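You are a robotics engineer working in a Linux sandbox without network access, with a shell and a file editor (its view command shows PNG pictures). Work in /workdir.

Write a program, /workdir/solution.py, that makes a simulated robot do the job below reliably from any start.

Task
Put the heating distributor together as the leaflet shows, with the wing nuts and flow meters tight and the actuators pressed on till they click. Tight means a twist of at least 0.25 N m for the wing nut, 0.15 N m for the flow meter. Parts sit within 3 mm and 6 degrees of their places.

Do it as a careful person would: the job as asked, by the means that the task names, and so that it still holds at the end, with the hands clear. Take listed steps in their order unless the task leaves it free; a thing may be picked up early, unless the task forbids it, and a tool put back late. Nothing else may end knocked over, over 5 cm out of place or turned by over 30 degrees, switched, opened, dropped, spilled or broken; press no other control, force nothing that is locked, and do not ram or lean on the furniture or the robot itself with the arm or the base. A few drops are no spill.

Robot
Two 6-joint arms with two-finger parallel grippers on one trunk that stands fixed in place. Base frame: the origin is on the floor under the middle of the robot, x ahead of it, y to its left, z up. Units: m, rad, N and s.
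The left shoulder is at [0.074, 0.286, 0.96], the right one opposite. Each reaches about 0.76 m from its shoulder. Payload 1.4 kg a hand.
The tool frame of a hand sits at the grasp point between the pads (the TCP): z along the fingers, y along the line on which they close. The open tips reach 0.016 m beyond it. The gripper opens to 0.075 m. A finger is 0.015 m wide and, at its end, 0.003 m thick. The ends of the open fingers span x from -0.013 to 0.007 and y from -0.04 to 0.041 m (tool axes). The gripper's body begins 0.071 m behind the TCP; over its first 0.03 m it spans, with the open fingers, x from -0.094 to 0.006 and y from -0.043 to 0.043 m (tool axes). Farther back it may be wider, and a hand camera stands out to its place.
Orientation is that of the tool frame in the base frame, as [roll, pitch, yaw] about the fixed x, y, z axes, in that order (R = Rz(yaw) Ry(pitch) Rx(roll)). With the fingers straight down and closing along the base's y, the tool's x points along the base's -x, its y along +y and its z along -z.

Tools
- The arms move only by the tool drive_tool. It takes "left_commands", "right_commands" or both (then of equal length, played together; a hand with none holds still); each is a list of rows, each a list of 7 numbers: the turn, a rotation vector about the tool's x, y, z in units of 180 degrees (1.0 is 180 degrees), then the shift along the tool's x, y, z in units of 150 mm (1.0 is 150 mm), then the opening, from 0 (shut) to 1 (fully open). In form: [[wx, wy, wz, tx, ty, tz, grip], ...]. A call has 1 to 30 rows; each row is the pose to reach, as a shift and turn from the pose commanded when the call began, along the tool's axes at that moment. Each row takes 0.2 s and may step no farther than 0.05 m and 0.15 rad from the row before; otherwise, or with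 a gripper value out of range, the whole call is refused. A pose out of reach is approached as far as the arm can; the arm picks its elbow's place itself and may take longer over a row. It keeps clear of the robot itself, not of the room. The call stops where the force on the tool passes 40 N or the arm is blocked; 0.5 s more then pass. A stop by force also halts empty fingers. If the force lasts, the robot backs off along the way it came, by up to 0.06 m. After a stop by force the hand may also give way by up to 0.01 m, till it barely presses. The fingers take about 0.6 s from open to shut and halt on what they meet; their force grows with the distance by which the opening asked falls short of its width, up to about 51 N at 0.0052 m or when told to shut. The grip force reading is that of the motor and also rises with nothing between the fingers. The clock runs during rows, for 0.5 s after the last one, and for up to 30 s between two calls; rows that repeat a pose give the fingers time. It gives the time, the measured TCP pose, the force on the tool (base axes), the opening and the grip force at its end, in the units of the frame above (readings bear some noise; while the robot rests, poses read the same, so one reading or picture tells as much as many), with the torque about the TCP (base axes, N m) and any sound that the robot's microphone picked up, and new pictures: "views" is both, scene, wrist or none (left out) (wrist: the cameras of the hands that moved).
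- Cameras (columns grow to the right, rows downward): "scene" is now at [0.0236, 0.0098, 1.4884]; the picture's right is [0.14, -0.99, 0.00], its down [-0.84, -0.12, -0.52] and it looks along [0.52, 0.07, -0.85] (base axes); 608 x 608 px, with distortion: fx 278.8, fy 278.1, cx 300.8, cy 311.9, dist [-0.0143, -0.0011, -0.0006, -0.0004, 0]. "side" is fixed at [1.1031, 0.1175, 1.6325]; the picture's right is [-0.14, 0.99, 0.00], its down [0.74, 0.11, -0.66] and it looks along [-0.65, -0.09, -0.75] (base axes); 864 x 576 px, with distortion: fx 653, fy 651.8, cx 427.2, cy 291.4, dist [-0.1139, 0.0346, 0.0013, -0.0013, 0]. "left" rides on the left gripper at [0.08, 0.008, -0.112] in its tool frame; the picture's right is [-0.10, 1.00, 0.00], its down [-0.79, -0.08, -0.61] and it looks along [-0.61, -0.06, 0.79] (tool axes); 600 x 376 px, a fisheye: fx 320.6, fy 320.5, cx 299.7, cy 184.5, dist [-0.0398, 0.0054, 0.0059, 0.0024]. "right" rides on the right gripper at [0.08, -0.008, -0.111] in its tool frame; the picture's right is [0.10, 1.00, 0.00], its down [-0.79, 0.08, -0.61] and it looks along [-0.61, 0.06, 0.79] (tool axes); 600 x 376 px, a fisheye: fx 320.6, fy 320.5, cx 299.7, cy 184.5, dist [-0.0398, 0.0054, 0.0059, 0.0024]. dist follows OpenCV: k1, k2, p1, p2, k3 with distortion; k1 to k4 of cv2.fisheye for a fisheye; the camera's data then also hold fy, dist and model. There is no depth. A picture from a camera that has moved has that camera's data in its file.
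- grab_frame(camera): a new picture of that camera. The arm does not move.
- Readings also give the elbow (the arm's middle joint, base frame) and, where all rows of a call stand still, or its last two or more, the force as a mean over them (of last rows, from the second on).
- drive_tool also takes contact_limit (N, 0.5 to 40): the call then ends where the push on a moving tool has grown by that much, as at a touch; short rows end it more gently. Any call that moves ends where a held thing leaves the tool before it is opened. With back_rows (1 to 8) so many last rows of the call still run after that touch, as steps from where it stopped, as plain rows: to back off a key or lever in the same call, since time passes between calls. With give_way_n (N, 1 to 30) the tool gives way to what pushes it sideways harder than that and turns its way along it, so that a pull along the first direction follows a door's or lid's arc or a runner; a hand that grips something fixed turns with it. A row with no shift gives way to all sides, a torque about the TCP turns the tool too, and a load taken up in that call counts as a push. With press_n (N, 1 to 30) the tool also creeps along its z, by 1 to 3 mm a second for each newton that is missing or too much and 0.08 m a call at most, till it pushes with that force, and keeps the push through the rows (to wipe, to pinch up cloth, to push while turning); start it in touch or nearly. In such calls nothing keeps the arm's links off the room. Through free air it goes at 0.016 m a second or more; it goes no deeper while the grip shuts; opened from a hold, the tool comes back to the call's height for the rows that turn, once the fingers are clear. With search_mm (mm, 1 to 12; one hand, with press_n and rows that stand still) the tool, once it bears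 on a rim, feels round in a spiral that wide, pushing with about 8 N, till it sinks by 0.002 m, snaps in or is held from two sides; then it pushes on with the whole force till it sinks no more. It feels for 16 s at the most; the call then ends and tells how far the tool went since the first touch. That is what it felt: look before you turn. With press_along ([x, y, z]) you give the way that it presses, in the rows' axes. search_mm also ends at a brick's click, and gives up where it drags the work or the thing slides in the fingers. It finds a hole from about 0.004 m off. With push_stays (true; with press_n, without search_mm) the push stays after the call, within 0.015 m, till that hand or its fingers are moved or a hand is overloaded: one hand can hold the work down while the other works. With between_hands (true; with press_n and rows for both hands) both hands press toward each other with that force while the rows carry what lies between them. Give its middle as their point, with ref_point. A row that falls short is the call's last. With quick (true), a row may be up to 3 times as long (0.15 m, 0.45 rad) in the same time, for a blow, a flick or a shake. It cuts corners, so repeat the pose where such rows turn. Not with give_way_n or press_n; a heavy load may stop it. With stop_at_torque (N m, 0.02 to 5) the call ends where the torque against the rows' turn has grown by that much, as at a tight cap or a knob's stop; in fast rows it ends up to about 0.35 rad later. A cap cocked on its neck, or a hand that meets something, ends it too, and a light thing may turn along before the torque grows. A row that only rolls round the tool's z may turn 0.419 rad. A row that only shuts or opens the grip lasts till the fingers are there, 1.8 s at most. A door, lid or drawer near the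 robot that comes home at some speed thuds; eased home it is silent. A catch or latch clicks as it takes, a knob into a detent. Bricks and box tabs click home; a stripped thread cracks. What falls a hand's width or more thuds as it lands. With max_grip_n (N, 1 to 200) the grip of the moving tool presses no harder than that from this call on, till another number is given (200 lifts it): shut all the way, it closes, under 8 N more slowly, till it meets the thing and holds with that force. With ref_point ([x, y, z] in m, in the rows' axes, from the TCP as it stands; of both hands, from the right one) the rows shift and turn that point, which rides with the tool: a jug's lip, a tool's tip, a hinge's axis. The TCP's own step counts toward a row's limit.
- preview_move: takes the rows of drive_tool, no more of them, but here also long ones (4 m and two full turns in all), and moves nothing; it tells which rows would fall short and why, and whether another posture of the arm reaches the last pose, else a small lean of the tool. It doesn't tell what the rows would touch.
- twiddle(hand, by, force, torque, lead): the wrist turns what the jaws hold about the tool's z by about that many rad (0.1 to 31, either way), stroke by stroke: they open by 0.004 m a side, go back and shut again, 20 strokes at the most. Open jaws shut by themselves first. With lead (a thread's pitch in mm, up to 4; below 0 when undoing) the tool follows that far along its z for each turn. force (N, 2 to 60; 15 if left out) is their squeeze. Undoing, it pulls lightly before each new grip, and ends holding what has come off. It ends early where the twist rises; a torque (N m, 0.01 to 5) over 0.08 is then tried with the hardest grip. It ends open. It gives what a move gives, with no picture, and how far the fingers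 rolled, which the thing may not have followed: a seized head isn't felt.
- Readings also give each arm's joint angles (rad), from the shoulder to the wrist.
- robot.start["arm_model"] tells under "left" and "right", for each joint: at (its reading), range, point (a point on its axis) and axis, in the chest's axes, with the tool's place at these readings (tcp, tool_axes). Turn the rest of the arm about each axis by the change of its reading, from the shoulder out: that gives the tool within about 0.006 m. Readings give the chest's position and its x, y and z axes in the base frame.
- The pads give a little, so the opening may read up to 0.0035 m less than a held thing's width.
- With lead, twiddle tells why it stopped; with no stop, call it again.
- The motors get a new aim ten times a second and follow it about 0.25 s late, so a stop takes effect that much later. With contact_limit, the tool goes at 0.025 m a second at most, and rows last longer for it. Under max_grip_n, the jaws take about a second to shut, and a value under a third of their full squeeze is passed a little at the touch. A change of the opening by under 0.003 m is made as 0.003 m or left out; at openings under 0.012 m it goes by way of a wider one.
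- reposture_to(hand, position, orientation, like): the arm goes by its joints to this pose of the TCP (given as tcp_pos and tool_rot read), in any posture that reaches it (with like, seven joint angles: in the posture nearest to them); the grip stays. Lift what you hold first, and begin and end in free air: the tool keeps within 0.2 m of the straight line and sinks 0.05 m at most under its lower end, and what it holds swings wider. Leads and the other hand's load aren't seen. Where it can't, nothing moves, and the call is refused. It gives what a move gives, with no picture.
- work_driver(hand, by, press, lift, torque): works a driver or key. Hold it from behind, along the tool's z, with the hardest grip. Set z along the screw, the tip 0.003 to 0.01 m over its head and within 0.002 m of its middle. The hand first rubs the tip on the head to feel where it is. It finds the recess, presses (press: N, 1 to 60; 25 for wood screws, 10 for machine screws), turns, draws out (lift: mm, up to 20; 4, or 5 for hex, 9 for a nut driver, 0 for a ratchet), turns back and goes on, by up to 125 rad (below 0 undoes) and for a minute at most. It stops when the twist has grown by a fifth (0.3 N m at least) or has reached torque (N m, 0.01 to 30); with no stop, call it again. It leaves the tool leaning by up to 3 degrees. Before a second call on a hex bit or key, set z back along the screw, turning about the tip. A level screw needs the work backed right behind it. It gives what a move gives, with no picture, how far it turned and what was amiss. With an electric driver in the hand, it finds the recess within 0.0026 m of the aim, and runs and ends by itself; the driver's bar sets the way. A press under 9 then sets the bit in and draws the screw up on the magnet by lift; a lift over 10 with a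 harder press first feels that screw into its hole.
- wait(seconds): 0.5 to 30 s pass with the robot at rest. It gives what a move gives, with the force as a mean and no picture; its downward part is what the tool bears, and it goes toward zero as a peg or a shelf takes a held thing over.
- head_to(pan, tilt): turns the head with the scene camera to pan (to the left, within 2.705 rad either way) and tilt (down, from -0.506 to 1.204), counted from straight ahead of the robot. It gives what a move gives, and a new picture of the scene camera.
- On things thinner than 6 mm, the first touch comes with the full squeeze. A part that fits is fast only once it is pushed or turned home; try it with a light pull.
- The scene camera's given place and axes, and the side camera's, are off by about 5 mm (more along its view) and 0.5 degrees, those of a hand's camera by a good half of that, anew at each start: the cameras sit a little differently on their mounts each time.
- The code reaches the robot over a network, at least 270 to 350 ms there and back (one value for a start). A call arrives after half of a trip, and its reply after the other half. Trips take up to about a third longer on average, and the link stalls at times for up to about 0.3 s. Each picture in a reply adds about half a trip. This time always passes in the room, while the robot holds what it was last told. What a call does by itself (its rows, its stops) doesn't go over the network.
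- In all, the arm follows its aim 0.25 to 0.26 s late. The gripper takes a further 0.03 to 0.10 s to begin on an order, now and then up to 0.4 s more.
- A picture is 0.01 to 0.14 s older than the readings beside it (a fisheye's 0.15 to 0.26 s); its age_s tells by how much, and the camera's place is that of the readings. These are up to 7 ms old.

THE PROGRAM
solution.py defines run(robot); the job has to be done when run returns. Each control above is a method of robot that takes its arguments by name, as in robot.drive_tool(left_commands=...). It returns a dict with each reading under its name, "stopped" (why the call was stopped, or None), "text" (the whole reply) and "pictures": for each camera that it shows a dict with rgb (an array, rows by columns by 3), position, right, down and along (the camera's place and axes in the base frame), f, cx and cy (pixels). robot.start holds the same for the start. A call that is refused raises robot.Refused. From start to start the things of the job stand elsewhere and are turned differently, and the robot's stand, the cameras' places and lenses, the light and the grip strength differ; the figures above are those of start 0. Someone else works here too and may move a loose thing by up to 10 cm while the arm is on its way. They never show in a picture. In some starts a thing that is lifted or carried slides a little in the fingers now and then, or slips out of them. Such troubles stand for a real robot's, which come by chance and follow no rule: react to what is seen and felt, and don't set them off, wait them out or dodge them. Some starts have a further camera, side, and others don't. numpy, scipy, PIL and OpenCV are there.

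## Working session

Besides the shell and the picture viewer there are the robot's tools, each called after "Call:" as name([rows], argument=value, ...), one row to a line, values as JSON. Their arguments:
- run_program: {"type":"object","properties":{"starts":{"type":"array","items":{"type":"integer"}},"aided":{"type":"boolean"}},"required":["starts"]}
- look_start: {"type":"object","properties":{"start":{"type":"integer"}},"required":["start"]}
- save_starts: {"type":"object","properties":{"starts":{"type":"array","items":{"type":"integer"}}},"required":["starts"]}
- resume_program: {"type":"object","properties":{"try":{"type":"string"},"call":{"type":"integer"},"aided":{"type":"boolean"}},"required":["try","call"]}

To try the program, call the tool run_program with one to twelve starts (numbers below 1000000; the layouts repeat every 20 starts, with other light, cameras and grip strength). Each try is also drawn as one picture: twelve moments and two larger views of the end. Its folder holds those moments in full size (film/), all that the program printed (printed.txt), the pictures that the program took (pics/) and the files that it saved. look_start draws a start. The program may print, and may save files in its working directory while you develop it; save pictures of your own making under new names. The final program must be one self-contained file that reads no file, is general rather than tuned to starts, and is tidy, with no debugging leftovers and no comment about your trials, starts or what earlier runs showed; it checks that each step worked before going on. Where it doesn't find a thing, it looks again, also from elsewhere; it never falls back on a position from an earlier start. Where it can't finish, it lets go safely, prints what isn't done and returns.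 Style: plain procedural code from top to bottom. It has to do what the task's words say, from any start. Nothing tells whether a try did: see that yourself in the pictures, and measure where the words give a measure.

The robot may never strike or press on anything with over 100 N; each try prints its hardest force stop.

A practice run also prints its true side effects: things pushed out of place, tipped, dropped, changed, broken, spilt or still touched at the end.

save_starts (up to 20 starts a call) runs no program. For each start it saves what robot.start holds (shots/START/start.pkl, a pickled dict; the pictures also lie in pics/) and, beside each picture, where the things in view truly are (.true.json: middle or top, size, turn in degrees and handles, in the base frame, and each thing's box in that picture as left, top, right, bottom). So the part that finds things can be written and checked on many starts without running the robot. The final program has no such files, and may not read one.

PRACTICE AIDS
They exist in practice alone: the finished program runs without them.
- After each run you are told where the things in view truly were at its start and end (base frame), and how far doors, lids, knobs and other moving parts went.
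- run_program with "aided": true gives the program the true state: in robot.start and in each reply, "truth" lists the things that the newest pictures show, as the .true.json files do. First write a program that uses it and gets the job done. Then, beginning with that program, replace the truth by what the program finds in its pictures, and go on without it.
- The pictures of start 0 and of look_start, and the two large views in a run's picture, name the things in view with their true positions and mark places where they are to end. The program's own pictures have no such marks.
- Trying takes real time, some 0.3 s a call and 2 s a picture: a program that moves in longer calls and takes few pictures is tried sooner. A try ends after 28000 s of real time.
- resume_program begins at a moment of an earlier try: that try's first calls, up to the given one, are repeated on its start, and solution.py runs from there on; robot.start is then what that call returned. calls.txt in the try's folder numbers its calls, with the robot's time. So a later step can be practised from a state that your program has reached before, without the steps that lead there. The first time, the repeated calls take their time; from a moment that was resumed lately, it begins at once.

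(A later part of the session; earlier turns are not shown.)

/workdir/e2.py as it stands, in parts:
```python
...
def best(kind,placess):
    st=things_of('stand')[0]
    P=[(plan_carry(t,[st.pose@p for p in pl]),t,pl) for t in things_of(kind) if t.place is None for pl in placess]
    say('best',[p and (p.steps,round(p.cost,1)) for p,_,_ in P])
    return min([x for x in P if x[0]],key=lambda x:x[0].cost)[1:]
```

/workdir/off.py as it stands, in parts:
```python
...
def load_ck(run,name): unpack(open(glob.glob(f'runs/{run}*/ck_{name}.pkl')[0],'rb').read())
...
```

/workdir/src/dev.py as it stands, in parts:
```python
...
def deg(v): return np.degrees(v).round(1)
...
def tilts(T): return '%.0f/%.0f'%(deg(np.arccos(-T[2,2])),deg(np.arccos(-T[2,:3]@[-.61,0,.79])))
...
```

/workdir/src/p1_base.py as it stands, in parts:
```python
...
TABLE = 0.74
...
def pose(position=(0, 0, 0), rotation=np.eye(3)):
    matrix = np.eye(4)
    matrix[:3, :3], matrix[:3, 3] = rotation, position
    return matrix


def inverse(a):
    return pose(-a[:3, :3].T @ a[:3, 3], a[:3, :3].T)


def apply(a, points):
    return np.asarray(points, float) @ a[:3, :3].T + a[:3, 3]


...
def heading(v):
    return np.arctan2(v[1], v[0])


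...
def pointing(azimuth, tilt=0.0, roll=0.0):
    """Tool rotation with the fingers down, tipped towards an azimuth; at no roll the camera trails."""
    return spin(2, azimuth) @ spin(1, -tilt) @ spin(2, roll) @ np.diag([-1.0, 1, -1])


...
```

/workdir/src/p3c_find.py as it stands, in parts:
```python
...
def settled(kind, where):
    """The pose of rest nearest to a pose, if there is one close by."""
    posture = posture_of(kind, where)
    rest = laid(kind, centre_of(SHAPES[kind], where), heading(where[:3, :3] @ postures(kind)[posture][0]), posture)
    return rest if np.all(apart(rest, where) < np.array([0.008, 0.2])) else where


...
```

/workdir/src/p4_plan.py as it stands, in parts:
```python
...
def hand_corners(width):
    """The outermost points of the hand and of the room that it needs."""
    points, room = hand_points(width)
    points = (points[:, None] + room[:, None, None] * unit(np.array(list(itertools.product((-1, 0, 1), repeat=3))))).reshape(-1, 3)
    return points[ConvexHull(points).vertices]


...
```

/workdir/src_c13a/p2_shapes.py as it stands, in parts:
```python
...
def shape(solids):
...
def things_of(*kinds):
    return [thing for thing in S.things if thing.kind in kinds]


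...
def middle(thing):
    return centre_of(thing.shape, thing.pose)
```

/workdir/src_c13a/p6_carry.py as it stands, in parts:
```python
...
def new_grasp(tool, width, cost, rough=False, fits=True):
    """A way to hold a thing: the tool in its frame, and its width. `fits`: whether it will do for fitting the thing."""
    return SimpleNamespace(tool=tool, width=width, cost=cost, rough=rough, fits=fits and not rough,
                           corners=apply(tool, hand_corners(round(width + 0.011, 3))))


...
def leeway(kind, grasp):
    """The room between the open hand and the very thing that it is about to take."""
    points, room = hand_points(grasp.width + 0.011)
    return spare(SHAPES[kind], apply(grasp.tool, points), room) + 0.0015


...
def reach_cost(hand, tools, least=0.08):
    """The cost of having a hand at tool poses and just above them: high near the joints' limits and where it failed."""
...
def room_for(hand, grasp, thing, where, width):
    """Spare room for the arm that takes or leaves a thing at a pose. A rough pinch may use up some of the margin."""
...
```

View /workdir/v/a.png

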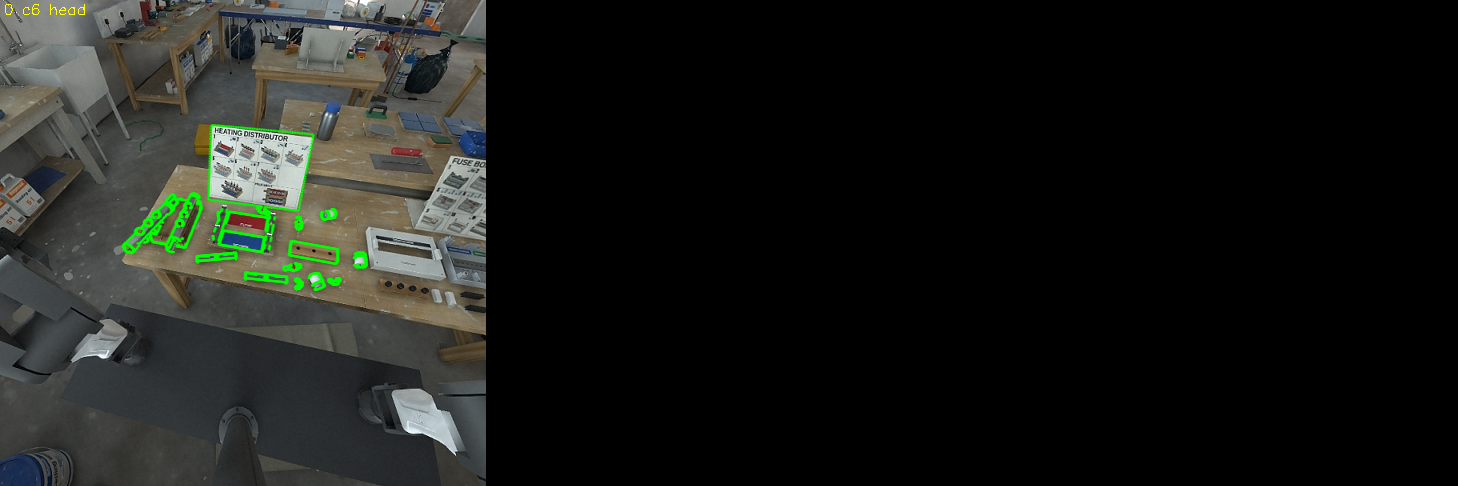

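```bash
cd /workdir && python3 sv.py 053_start519 3 0.8 c164 c167 c171 c178 c180 c193 c197 c207 c209; cat src/p6_carry.py
```

```text
89 9


# ---------------------------------------------------------------- planning grasps

TIPS = np.array([[0.0059, 0, 0.016], [-0.0075, 0, 0.0145]])
# For each small part, lying and standing: how far up its axis it is held, how deep the fingertips go, and its width.
HOLDS = {'nut': ((0.0145, 0.0075, 0.041), (0.0055, 0.004, 0.016)), 'meter': ((0.026, 0.009, 0.026), (0.025, 0.007, 0.026)),
         'actuator': ((0.033, 0.01, 0.04), (0.033, 0.012, 0.04))}
# Points by which a part may be pinched just to move it, the best first.
PINCHES = {'nut': [0.011 * Z], 'meter': [0.03 * Z, 0.046 * Z, 0.057 * Z, 0.006 * Z], 'actuator': [0.026 * Z, 0.04 * Z, 0.009 * Z],
           'strap': [0.012 * Z + y * Y for y in (0, 0.035, -0.035, 0.065, -0.065)]}
AZIMUTHS = np.arange(12) * np.pi / 6
ROLLING_ROOM = 0.026


def tip_pose(point, rotation):
    """Tool pose with the fingertips' lowest corner at a point."""
    return pose(point - rotation @ min(TIPS, key=lambda tip: (rotation @ tip)[2]), rotation)


def pad_pose(contact, rotation, depth):
    """Tool pose with a point well inside the pads, and the fingertips `depth` below it."""
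    down = -rotation[2]
    spots = [np.array([x, 0, ((TIPS @ down).max() - depth - x * down[0]) / down[2]]) for x in np.arange(0.003, -0.009, -0.001)]
    spot = max(spots, key=lambda p: min(0.006, 0.0062 - p[0], 0.0153 + 0.11 * p[0] - p[2], 0.81 * p[0] - 0.585 * p[2] + 0.0146))
    return pose(contact - rotation @ spot, rotation)


def new_grasp(tool, width, cost, rough=False, fits=True):
    """A way to hold a thing: the tool in its frame, and its width. `fits`: whether it will do for fitting the thing."""
    return SimpleNamespace(tool=tool, width=width, cost=cost, rough=rough, fits=fits and not rough,
                           corners=apply(tool, hand_corners(round(width + 0.011, 3))))


@functools.lru_cache(None)
def grasps(kind, posture):
    """The grasps that suit a kind in a posture."""
    frame, found = postures(kind)[posture], []
    for tilt, turn in itertools.product(np.radians(np.arange(-55, 61, 5)), (0, np.pi)):
        if kind in BARS and posture:
            tools = [pose(rotation=frame.T) @ tip_pose(np.array([x, 0, -0.004]), pointing(turn, tilt))
                     for x in np.arange(-0.033, -0.016, 0.001)]
            found.append(max((new_grasp(tool, 0.034, abs(tilt), fits=False) for tool in tools), key=lambda grasp: leeway(kind, grasp)))
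        elif kind in BARS:
            found.append(new_grasp(tip_pose(np.array([-0.012, 0, -0.01]), pointing(turn, tilt)), 0.034, abs(tilt)))
            for skew in (0, 0.25, -0.25, 0.5, -0.5):
                point = Z * 0.0185 + 0.003 * np.sign(tilt + 0.1) * spin(2, turn + np.pi / 2 + skew)[:, 0]
                tool = tip_pose(point, pointing(turn + np.pi / 2 + skew, tilt))
                found.append(new_grasp(tool, 0.027, 4 + 2 * abs(tilt) + 8 * abs(skew)))
        elif kind == 'strap' and posture:
            for end in (-0.0745, 0.0745):
                contact, depth, width = (((0, end, -0.009), 0.005, 0.022), ((0.0075, end, 0.002), 0.009, 0.015))[posture - 1]
                tool = pose(rotation=frame.T) @ pad_pose(np.array(contact), pointing(turn + np.pi / 2, tilt), depth)
                found.append(new_grasp(tool, width, 0, fits=False))
        elif kind == 'strap':
            for along, lean in itertools.product((-0.045, 0, 0.045), (0, 0.12, -0.12, 0.24, -0.24, 0.36, -0.36)):
                rotation = pointing(turn + np.pi / 2, tilt)
                tool = tip_pose(np.array([0, along + 0.008 * rotation[1, 2], -0.0095 + 0.007 * abs(lean)]), rotation)
                cost = 0.5 * abs(tilt) + 30 * abs(along) + 8 * abs(lean) + 180 * abs(lean) ** 3
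                found.append(new_grasp(pose(0.0135 * Z, spin(1, lean)) @ tool, 0.022, cost))
        else:
            along, depth, width = HOLDS[kind][posture == 1]
            contact = frame[:, 2] * along
            depth = min(depth, contact[2] - (SHAPES[kind].triangles @ frame[2]).min() - 0.0005)
            tool = pose(rotation=frame.T) @ pad_pose(contact, pointing(turn, tilt), depth)
            found.append(new_grasp(tool, width, 0, fits=kind != 'nut' or posture == 1))
    return [grasp for grasp in found if leeway(kind, grasp) > 0]


def leeway(kind, grasp):
    """The room between the open hand and the very thing that it is about to take."""
    points, room = hand_points(grasp.width + 0.011)
    return spare(SHAPES[kind], apply(grasp.tool, points), room) + 0.0015


def span(kind, relative):
    """The least and greatest y of what a thing at a pose in the tool frame has between the fingers."""
    points = apply(relative, load_points(kind))
    between = points[(points[:, 0] < 0.01) & (points[:, 0] > 0.7 * points[:, 2] - 0.023) & (points[:, 2] < 0.02), 1]
    return between.min(initial=0), between.max(initial=0)


def pinches(hand, thing, where):
    """Rough grasps of a thing as it lies, askew or by one end: good enough to bring it within easier reach.

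    A wing nut is only pinched about square: by its wings, or by the faces of its hub above them.
    """
    kind, lying, options, found = thing.kind, abs(where[2, 2]) < 0.7, [], []
    angles = np.radians(list(itertools.product(np.arange(0, 360, 5), (0, 7, -7, 14, -14), np.arange(-60, 41, 2))))
    angles = angles[(np.abs(np.sin(2 * angles[:, 0])) < 0.6) | (kind != 'nut')]
    axis, skew = heading(where[:3, 1 if kind == 'strap' else 2 if lying else 0]), np.abs(np.sin(angles[:, :1]))
    tools = np.tile(np.eye(4), (len(angles), 1, 1))
    tools[:, :3, :3] = Rotation.from_euler('ZXY', angles + [axis, 0, 0]).as_matrix() @ pointing(0)
    awkward = 4 + 3 * np.abs(np.sin(2 * angles[:, 0])) + 2 * skew[:, 0] + 8 * np.abs(angles[:, 1])
    for point, (grip, shallow) in itertools.product(PINCHES[kind], (((-0.001, 0, 0.009), 0), ((0.002, 0, 0.0125), 2))):
        contact = np.where((skew > 0.9) & (kind == 'nut' and lying), apply(where, 0.0046 * Z) + 0.008 * Z, apply(where, point))
        tools[:, :3, 3] = contact - tools[:, :3, :3] @ grip
        costs = awkward + shallow + 80 * np.linalg.norm(point - PINCHES[kind][0])
        order = costs + reach_cost(hand, tools, 0.04)
        above = (tools[:, 2, :3] @ hand_corners(0.03).T).min(1) + tools[:, 2, 3] > TABLE - 0.002
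        options += [(order[k], costs[k], tools[k].copy()) for k in np.nonzero(np.isfinite(order) & above)[0]]
    for _, cost, tool in sorted((options[k] for k in S.random.permutation(len(options))[:3000]), key=lambda option: option[0]):
        low, high = span(kind, inverse(tool) @ where)
        grasp = new_grasp(inverse(where) @ tool @ pose(Y * (low + high) / 2), high - low, cost, rough=True)
        if grasp.width < 0.066 and np.isfinite(reach_cost(hand, where @ grasp.tool, 0.04)) and leeway(kind, grasp) > 0:
            found.append((min(0.003, room_for(hand, grasp, thing, where, grasp.width + 0.011)), grasp))
        if sum(room == 0.003 for room, _ in found) == 12:
            break
    return [grasp for room, grasp in sorted(found, key=lambda pair: -pair[0])[:12] if room >= 0]


def reach_cost(hand, tools, least=0.08):
    """The cost of having a hand at tool poses and just above them: high near the joints' limits and where it failed."""
    margin = np.minimum(slack(hand, solve_many(hand, tools)), slack(hand, solve_many(hand, lifted(tools, 0.035))))
    cost = np.where(margin > least, np.maximum(0, 0.4 - margin) / 0.3, np.inf)
    for tool in S.arm[hand].failures:
        close = np.linalg.norm(tools[..., :3, 3] - tool[:3, 3], axis=-1) < 0.07
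        cost = cost + 3 * (close & ((tools[..., :3, :3] * tool[:3, :3]).sum((-1, -2)) > 2.96))
    return cost


def room_for(hand, grasp, thing, where, width):
    """Spare room for the arm that takes or leaves a thing at a pose. A rough pinch may use up some of the margin."""
    tool, least = where @ grasp.tool, 1.0
    for stage in (tool, backed(tool, 0.02), backed(tool, 0.04), lifted(tool, 0.018), lifted(tool, 0.035)):
        q = solve_many(hand, stage)
        points, room = arm_points(hand, q, min(width, 0.075))
        if slack(hand, q) < 0.03 or (points[:, 2] - room).min() < TABLE - 0.002:
            return -1.0
        least = min(least, gap(points, room - 0.003 * grasp.rough, [thing], 0.008, 0))
        if least < 0:
            break
    return least


def stopovers(thing, goal, shunned):
    """Poses in which a thing may be left for a new grasp.

    Each comes with its cost, its pose once it is let go, and a key that is the same for all that end up alike.
    """
    kind, posture, stops = thing.kind, posture_of(thing.kind, thing.pose), []
    lying = posture if kind == 'nut' and posture != 1 else 0
    for number, (spot, cost) in enumerate(free_spots(thing, shunned)):
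        cost += np.linalg.norm(spot - middle(thing)) + np.linalg.norm(spot - goal)
        for azimuth in AZIMUTHS:
            flat = laid(kind, spot, azimuth, lying)
            stops.append((flat, cost + (kind == 'nut'), flat, (number, azimuth, 0)))
            for pitch in {'nut': (0, 0.25, 0.5), 'meter': (0,), 'actuator': (0,)}.get(kind, ()):
                tipped = set_on(thing.shape, spin(2, azimuth) @ spin(0, pitch), spot, TABLE)
                stops.append((tipped, cost + 2 * pitch + (kind == 'meter'), laid(kind, spot, azimuth, 1),
                              (number, azimuth * (kind == 'nut'), 1)))
            if kind == 'strap' and posture:
                unchanged = laid(kind, spot, azimuth, posture)
                stops.append((unchanged, cost, unchanged, (number, azimuth, 1)))
                for pitch in (0.7, 0.85, 1.0, 1.15):
                    leaning = flat @ pose(-0.077 * Y, spin(0, pitch)) @ pose(0.077 * Y)
                    stops.append((leaning, cost + 6 * pitch, flat, (number, azimuth, 0)))
    return stops + cradles() if kind in BARS else stops


def cradles():
    """Stopovers on the rest, where a bar that is set down on a lower edge rolls upright."""
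    stops = []
    for side, turn in itertools.product((-0.044, 0.044), (0, np.pi)):
        upright = things_of('rest')[0].pose @ pose((0, side, 0.051), spin(2, turn))
        for roll in (0, 0.25, -0.25, 0.35, -0.35, 0.45, -0.45, 0.55, -0.55):
            edge = np.array([0, -0.0145 * np.sign(roll), -0.017])
            stops.append((upright @ pose(edge, spin(0, roll)) @ pose(-edge), 1 + 6 * roll ** 2, upright, ('rest', side, turn)))
    return stops


def plan_carry(thing, goals, shunned=None):
    """The first step of the cheapest way to bring a thing to one of the goals, laying it down between grasps.

    Without goals, any place on the table will do that is far from the shunned points.
    """
    kind, where = thing.kind, settled(thing.kind, thing.pose)
    posture = posture_of(kind, where)
    turns = AZIMUTHS if kind in SMALL[1:] and posture else [0, 0.25, -0.25] if kind == 'strap' and not posture else [0]
    starts = [turned_about(where, centre_of(thing.shape, where), turn) for turn in turns]
    families = {posture, 1, 0 if kind != 'nut' or posture == 1 else 1} if kind in SMALL else {0, posture}
    ways = [(hand, grasp) for hand in HANDS for family in families for grasp in grasps(kind, family)]
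    plan = cheapest_way(thing, starts, goals, [], ways) if goals else None
    if plan is None or plan.cost > 9.5:
        stops = stopovers(thing, (goals + [where])[0][:3, 3], shunned)
        plan = cheapest_way(thing, starts, goals, stops, ways)
        if (plan is None or plan.cost > 24) and kind in PINCHES:
            ways += [(hand, grasp) for hand in HANDS for grasp in pinches(hand, thing, where)]
            plan = cheapest_way(thing, starts, goals, stops, ways)
    return plan


def way_costs(thing, poses, ends, hand, grasp):
    """What it costs to take or leave a thing with a grasp in each of the poses, obstacles aside."""
    cost, tools = np.full(len(poses), np.inf), poses @ grasp.tool
    usable = (poses[:, 2, :3] @ grasp.corners.T).min(1) + poses[:, 2, 3] > TABLE - 0.002
    usable[ends] &= grasp.fits
    if grasp.fits and thing.kind in BARS:
        usable &= poses[:, 2, 2] > 0.975
    if grasp.rough:
        usable &= poses[:, 2, :3] @ poses[0, 2, :3] > 0.99
        usable[1:ends.stop] = False
    cost[usable] = 2 + grasp.cost / 2 + reach_cost(hand, tools[usable], 0.04 if grasp.rough else 0.08)
    tilt, glance = np.arccos(np.clip(-tools[ends, 2, :3] @ np.array([Z, (-0.61, 0, 0.79)]).T, -1, 1)).T
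    cost[ends] += 20 * np.maximum(0, tilt - 0.9) + 6 * np.maximum(0, glance - 1.0)
    return cost


def cheapest_steps(cost, first, toll, group, restful, last, count):
    """The cheapest chain of up to `count` carries as (way, pose) pairs, the first pair first, and its cost.

    `cost` is by way and pose; `first`, `toll` and `last` are what it costs to begin at, stop at and end at each pose.
    A thing left at a pose may be taken up again at the restful poses of the same group.
    """
    total, origin, steps, poses = first, np.arange(len(first)), [], np.arange(len(first))
    for _ in range(count):
        source = (total + cost).argmin(1)
        taken = total[source] + cost[range(len(cost)), source]
        live = np.append(np.nonzero(np.isfinite(taken))[0], 0)
        way = live[(taken[live, None] + cost[live]).argmin(0)]
        total = taken[way] + cost[way, poses] + toll
        steps.append((total + last, source, way, origin))
        order, best = np.argsort(-total), np.zeros(group.max() + 1, int)
        best[group[order]] = order
        origin = best[group]
        total = np.where(restful, total[origin], np.inf).astype(np.float32)
    number = int(np.argmin([step[0].min() for step in steps]))
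    at, used = steps[number][0].argmin(), []
    for _, source, way, origin in steps[number::-1]:
        used = [(way[at], source[way[at]]), (way[at], at)] + used
        at = origin[source[way[at]]]
    return used, steps[number][0].min()


def cheapest_way(thing, starts, goals, stops, ways):
    """Search over ways to hold a thing and poses to leave it in; room is checked where the best chain so far needs it."""
    poses, ends = np.array(starts + goals + [stop[0] for stop in stops]), slice(len(starts), len(starts) + len(goals))
    keys, opening_at, free = {}, {}, {}
    group = np.array([keys.setdefault(key, len(keys)) for key in list(range(ends.stop)) + [stop[3] for stop in stops]])
    toll = np.r_[np.zeros(ends.stop), [stop[1] for stop in stops]]
    restful = np.array([False] * ends.stop + [np.abs(stop[0] - stop[2]).max() < 1e-6 for stop in stops])
    first, last = np.full((2, len(poses)), np.inf, np.float32)
    first[:ends.start] = [6 * apart(starts[0], start)[1] * (thing.kind == 'strap') for start in starts]
    last[ends if goals else slice(ends.stop, None)] = [250 * (1 - goal[2, 2]) for goal in goals] or 0
    cost = np.array([way_costs(thing, poses, ends, *way) for way in ways], np.float32)
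    for _ in range(400):
        used, total = cheapest_steps(cost, first, toll, group, restful, last, 4 if goals and stops else 1)
        if not np.isfinite(total):
            break
        if all(pair in opening_at for pair in used):
            (k, start), (_, end) = used[:2]
            return SimpleNamespace(hand=ways[k][0], grasp=ways[k][1], turn=inverse(starts[0]) @ starts[start], goal=poses[end],
                                   width=opening_at[k, start], rest=stops[end - ends.stop][2] if end >= ends.stop else None,
                                   steps=len(used) // 2, cost=total)
        for at in {at for _, at in used if at >= ends.stop} - set(free):
            free[at] = lies_free(thing, poses[at])
            cost[:, at] += 0 if free[at] else np.inf
        for k, at in {(k, at) for way, at in used for k in range(max(0, way - 4), min(len(ways), way + 5))} - set(opening_at):
            (hand, grasp), room = ways[k], -1
            held = grasp.width + (0.008 * first[at] if at < ends.start else 0)
            extras = ((0.008, 0),) if ends.start <= at < ends.stop else ((0.018, 0), (0.011, 2))
            for extra, penalty in ((ROLLING_ROOM, 0),) if thing.kind in BARS and at >= ends.stop and not restful[at] else extras:
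                if room < 0.002 and np.isfinite(cost[k, at]):
                    room, opening_at[k, at] = room_for(hand, grasp, thing, poses[at], held + extra), min(0.075, held + extra)
                    added = np.inf if room < 0 else penalty + 5 * (1 - room / 0.008) ** 2
            if (k, at) in opening_at:
                cost[k, at] += added
                cost[k, ends.stop:] += 0.05 * min(added, 1) * (at >= ends.stop)
    return None
```

View /workdir/v/a.png

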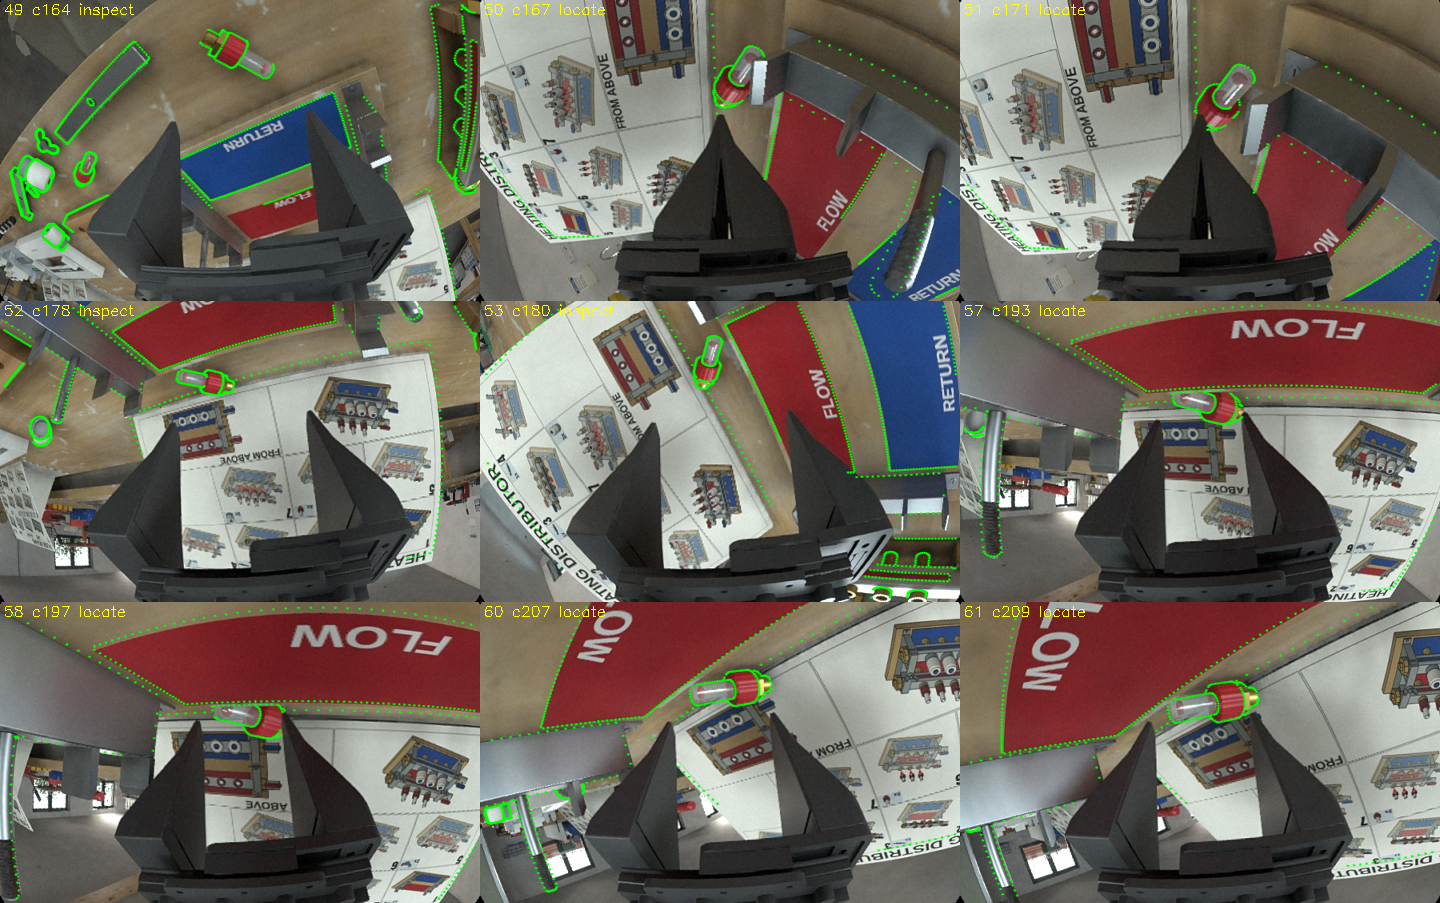

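```bash
cd /workdir && cat > t_lean.py <<'EOF'
exec(open("off.py").read())
load_ck('053_start519','cal')
m=min(things_of('meter'),key=lambda t:np.linalg.norm(middle(t)[:2]-[.725,.049])); where=settled('meter',m.pose); print(middle(m),deg(heading(where[:3,2])))
L=things_of('leaflet')[0]; print('leaflet',L.pose[:3,3],deg(heading(L.pose[:3,0])),L.shape.low,L.shape.high); print('stand',things_of('stand')[0].pose[:3,3])
hand='left'; R=[]
for along,depth,off in itertools.product((.03,.042,.048,.054,.006),(.0035,.005,.007),(0,.003)):
    ang=np.radians(list(itertools.product([a+b for a in(0,180) for b in range(-30,31,5)],range(-52,53,4),range(-60,41,4))))
    tools=np.tile(np.eye(4),(len(ang),1,1)); tools[:,:3,:3]=Rotation.from_euler('ZXY',ang+[heading(where[:3,2]),0,0]).as_matrix()@pointing(0)
    up=np.sign(tools[:,2,1])[:,None]*tools[:,:3,1]
    tools[:,:3,3]=apply(where,along*Z)-tools[:,:3,:3]@[0,0,.016-depth]+off*up
    ok=np.nonzero(np.isfinite(reach_cost(hand,tools,.04)))[0]; best=[]
    w=.026 if along==.03 else .0145
    for k in ok:
        if (tools[k,2,:3]@hand_corners(round(w+.011,3)).T).min()+tools[k,2,3]<TABLE-.002: continue
        g=new_grasp(inverse(where)@tools[k],w,0,rough=True)
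        if leeway('meter',g)<=0: continue
        best.append((round(1000*room_for(hand,g,m,where,w+.011),1),deg(ang[k]).tolist(),tilts(tools[k])))
    best.sort(key=lambda b:(-min(b[0],4),abs(np.sin(np.radians(b[1][0])))+abs(b[1][1])/90))
    print(along,depth,off,len(ok),len(best),sum(b[0]>=0 for b in best),best[:2],flush=True)
EOF
OMP_NUM_THREADS=1 timeout 500 python3 t_lean.py | cut -c1-170
```

```text
[0.7257 0.0506 0.7536] -119.9
leaflet [0.7596 0.1073 0.74  ] -87.8 [-0.215  0.     0.   ] [0.215 0.195 0.255]
stand [0.5896 0.1112 0.74  ]
0.03 0.0035 0 1197 0 0 []
0.03 0.0035 0.003 1133 1 0 [(np.float64(-13.5), [-25.0, 32.0, 24.0], '39/35')]
0.03 0.005 0 1168 0 0 []
0.03 0.005 0.003 1104 0 0 []
0.03 0.007 0 1131 0 0 []
0.03 0.007 0.003 1066 0 0 []
0.042 0.0035 0 1263 106 3 [(np.float64(1.6), [200.0, -40.0, 4.0], '40/50'), (np.float64(1.5), [200.0, -40.0, 8.0], '41/48')]
0.042 0.0035 0.003 1199 527 40 [(np.float64(3.5), [205.0, -40.0, 4.0], '40/50'), (np.float64(3.5), [205.0, -40.0, 8.0], '41/48')]
0.042 0.005 0 1239 16 0 [(np.float64(-7.0), [-25.0, 40.0, 12.0], '42/46'), (np.float64(-8.5), [-25.0, 36.0, 12.0], '38/43')]
0.042 0.005 0.003 1164 267 20 [(np.float64(2.8), [210.0, -40.0, 4.0], '40/50'), (np.float64(2.5), [205.0, -40.0, 4.0], '40/50')]
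0.042 0.007 0 1188 0 0 []
0.042 0.007 0.003 1128 46 3 [(np.float64(2.0), [210.0, -40.0, 4.0], '40/50'), (np.float64(0.9), [205.0, -40.0, 8.0], '41/48')]
0.048 0.0035 0 1302 135 9 [(np.float64(0.5), [200.0, -40.0, 4.0], '40/50'), (np.float64(0.5), [200.0, -40.0, 8.0], '41/48')]
0.048 0.0035 0.003 1226 717 38 [(np.float64(2.6), [200.0, -40.0, 8.0], '41/48'), (np.float64(2.4), [200.0, -40.0, 4.0], '40/50')]
0.048 0.005 0 1272 18 0 [(np.float64(-0.2), [200.0, -40.0, 8.0], '41/48'), (np.float64(-6.4), [-25.0, 40.0, 8.0], '41/48')]
0.048 0.005 0.003 1195 360 17 [(np.float64(2.3), [210.0, -40.0, 4.0], '40/50'), (np.float64(2.2), [210.0, -40.0, 8.0], '41/48')]
0.048 0.007 0 1229 0 0 []
0.048 0.007 0.003 1155 70 4 [(np.float64(1.0), [210.0, -40.0, 4.0], '40/50'), (np.float64(0.9), [205.0, -40.0, 4.0], '40/50')]
0.054 0.0035 0 1332 158 0 [(np.float64(-0.5), [195.0, -40.0, 4.0], '40/50'), (np.float64(-0.6), [200.0, -40.0, 8.0], '41/48')]
0.054 0.0035 0.003 1259 774 21 [(np.float64(1.7), [210.0, -40.0, 0.0], '40/53'), (np.float64(1.6), [200.0, -40.0, 8.0], '41/48')]
0.054 0.005 0 1292 24 0 [(np.float64(-0.7), [200.0, -40.0, 8.0], '41/48'), (np.float64(-0.8), [205.0, -40.0, 8.0], '41/48')]
0.054 0.005 0.003 1229 386 7 [(np.float64(1.3), [200.0, -40.0, 8.0], '41/48'), (np.float64(1.3), [205.0, -40.0, 8.0], '41/48')]
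0.054 0.007 0 1258 0 0 []
0.054 0.007 0.003 1187 73 4 [(np.float64(0.6), [210.0, -40.0, 4.0], '40/50'), (np.float64(0.4), [210.0, -40.0, 8.0], '41/48')]
0.006 0.0035 0 1053 78 15 [(np.float64(4.0), [-10.0, 44.0, 0.0], '44/55'), (np.float64(4.0), [-15.0, 44.0, 0.0], '44/55')]
0.006 0.0035 0.003 998 369 61 [(np.float64(6.8), [0.0, 44.0, -12.0], '45/62'), (np.float64(7.8), [0.0, 44.0, -8.0], '45/60')]
0.006 0.005 0 1025 5 0 [(np.float64(-2.1), [-15.0, 40.0, 8.0], '41/48'), (np.float64(-3.7), [-10.0, 40.0, 8.0], '41/48')]
0.006 0.005 0.003 968 162 32 [(np.float64(6.7), [0.0, 44.0, -8.0], '45/60'), (np.float64(4.8), [5.0, 44.0, -12.0], '45/62')]
0.006 0.007 0 988 0 0 []
0.006 0.007 0.003 927 29 0 [(np.float64(-3.4), [-15.0, 44.0, 8.0], '45/51'), (np.float64(-3.4), [-20.0, 44.0, 8.0], '45/51')]
```

```bash
cd /workdir && ls && wc -l src/*.py
```

```text
b1.pkl
b1.py
b2.py
b3.py
build.py
bundle.py
c1.py
c2.py
c3.py
c4.py
c5.pkl
c5.py
c6.py
c7.pkl
c7.py
c8.pkl
c8.py
cal.pkl
cam0.py
d1.py
d2.pkl
d2.py
d3.py
d3_0.pkl
d3_1.pkl
ds.pkl
ds.py
dump.py
e1.py
e2.py
e3.py
ed1.py
ed2.py
ed3.py
exp.py
exp_316.py
exp_abc.py
exp_drift.py
exp_flip.py
exp_full.py
exp_u.py
final.py
final_c11b.py
g1.py
g2.py
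g3.py
g4.py
g5.py
g6.py
g7.py
g8.py
g9.py
h1.py
h1_0.pkl
h1_1.pkl
h2.py
h3.py
h4.py
h5.py
h6.py
id1.py
id2.py
id3.py
k.py
k1.py
kd.py
kin.py
kin.sh
lg.sh
lib0.py
log.txt
n1.py
n2.py
nutv.py
off.py
pan.py
pecks.pkl
picks.py
pics
pl.py
q1.py
r1.py
r2.py
r3.py
rl.sh
runs
s1.py
s2.py
s3.py
s4.py
s5.py
s6.py
s7.py
sheet.py
shots
solution.py
src
src_c10a
src_c11a
src_c11b
src_c12_pre
src_c12a
src_c13a
src_c7
src_c9a
start0
sub.py
sv.py
t.py
t1.py
t1.txt
t2.txt
t_210.py
t_308.py
t_blk.py
t_flip.py
t_head.py
t_lay.py
t_lean.py
t_lev.py
t_loc.py
t_mv.py
t_peck.py
t_post.py
t_press.py
t_stale.py
t_surv.py
t_surv2.py
t_tab.py
t_tab2.py
t_wb.py
t_wb2.py
v
vis0.py
woods.pkl
z1.py
z2.py
    83 src/dev.py
   347 src/p1_base.py
   170 src/p2_shapes.py
   204 src/p3_vision.py
    81 src/p3b_match.py
   268 src/p3c_find.py
   160 src/p4_plan.py
   177 src/p5_calib.py
   269 src/p6_carry.py
   356 src/p7_skills.py
   174 src/p8_screw.py
   261 src/p9_job.py
  2550 total
```

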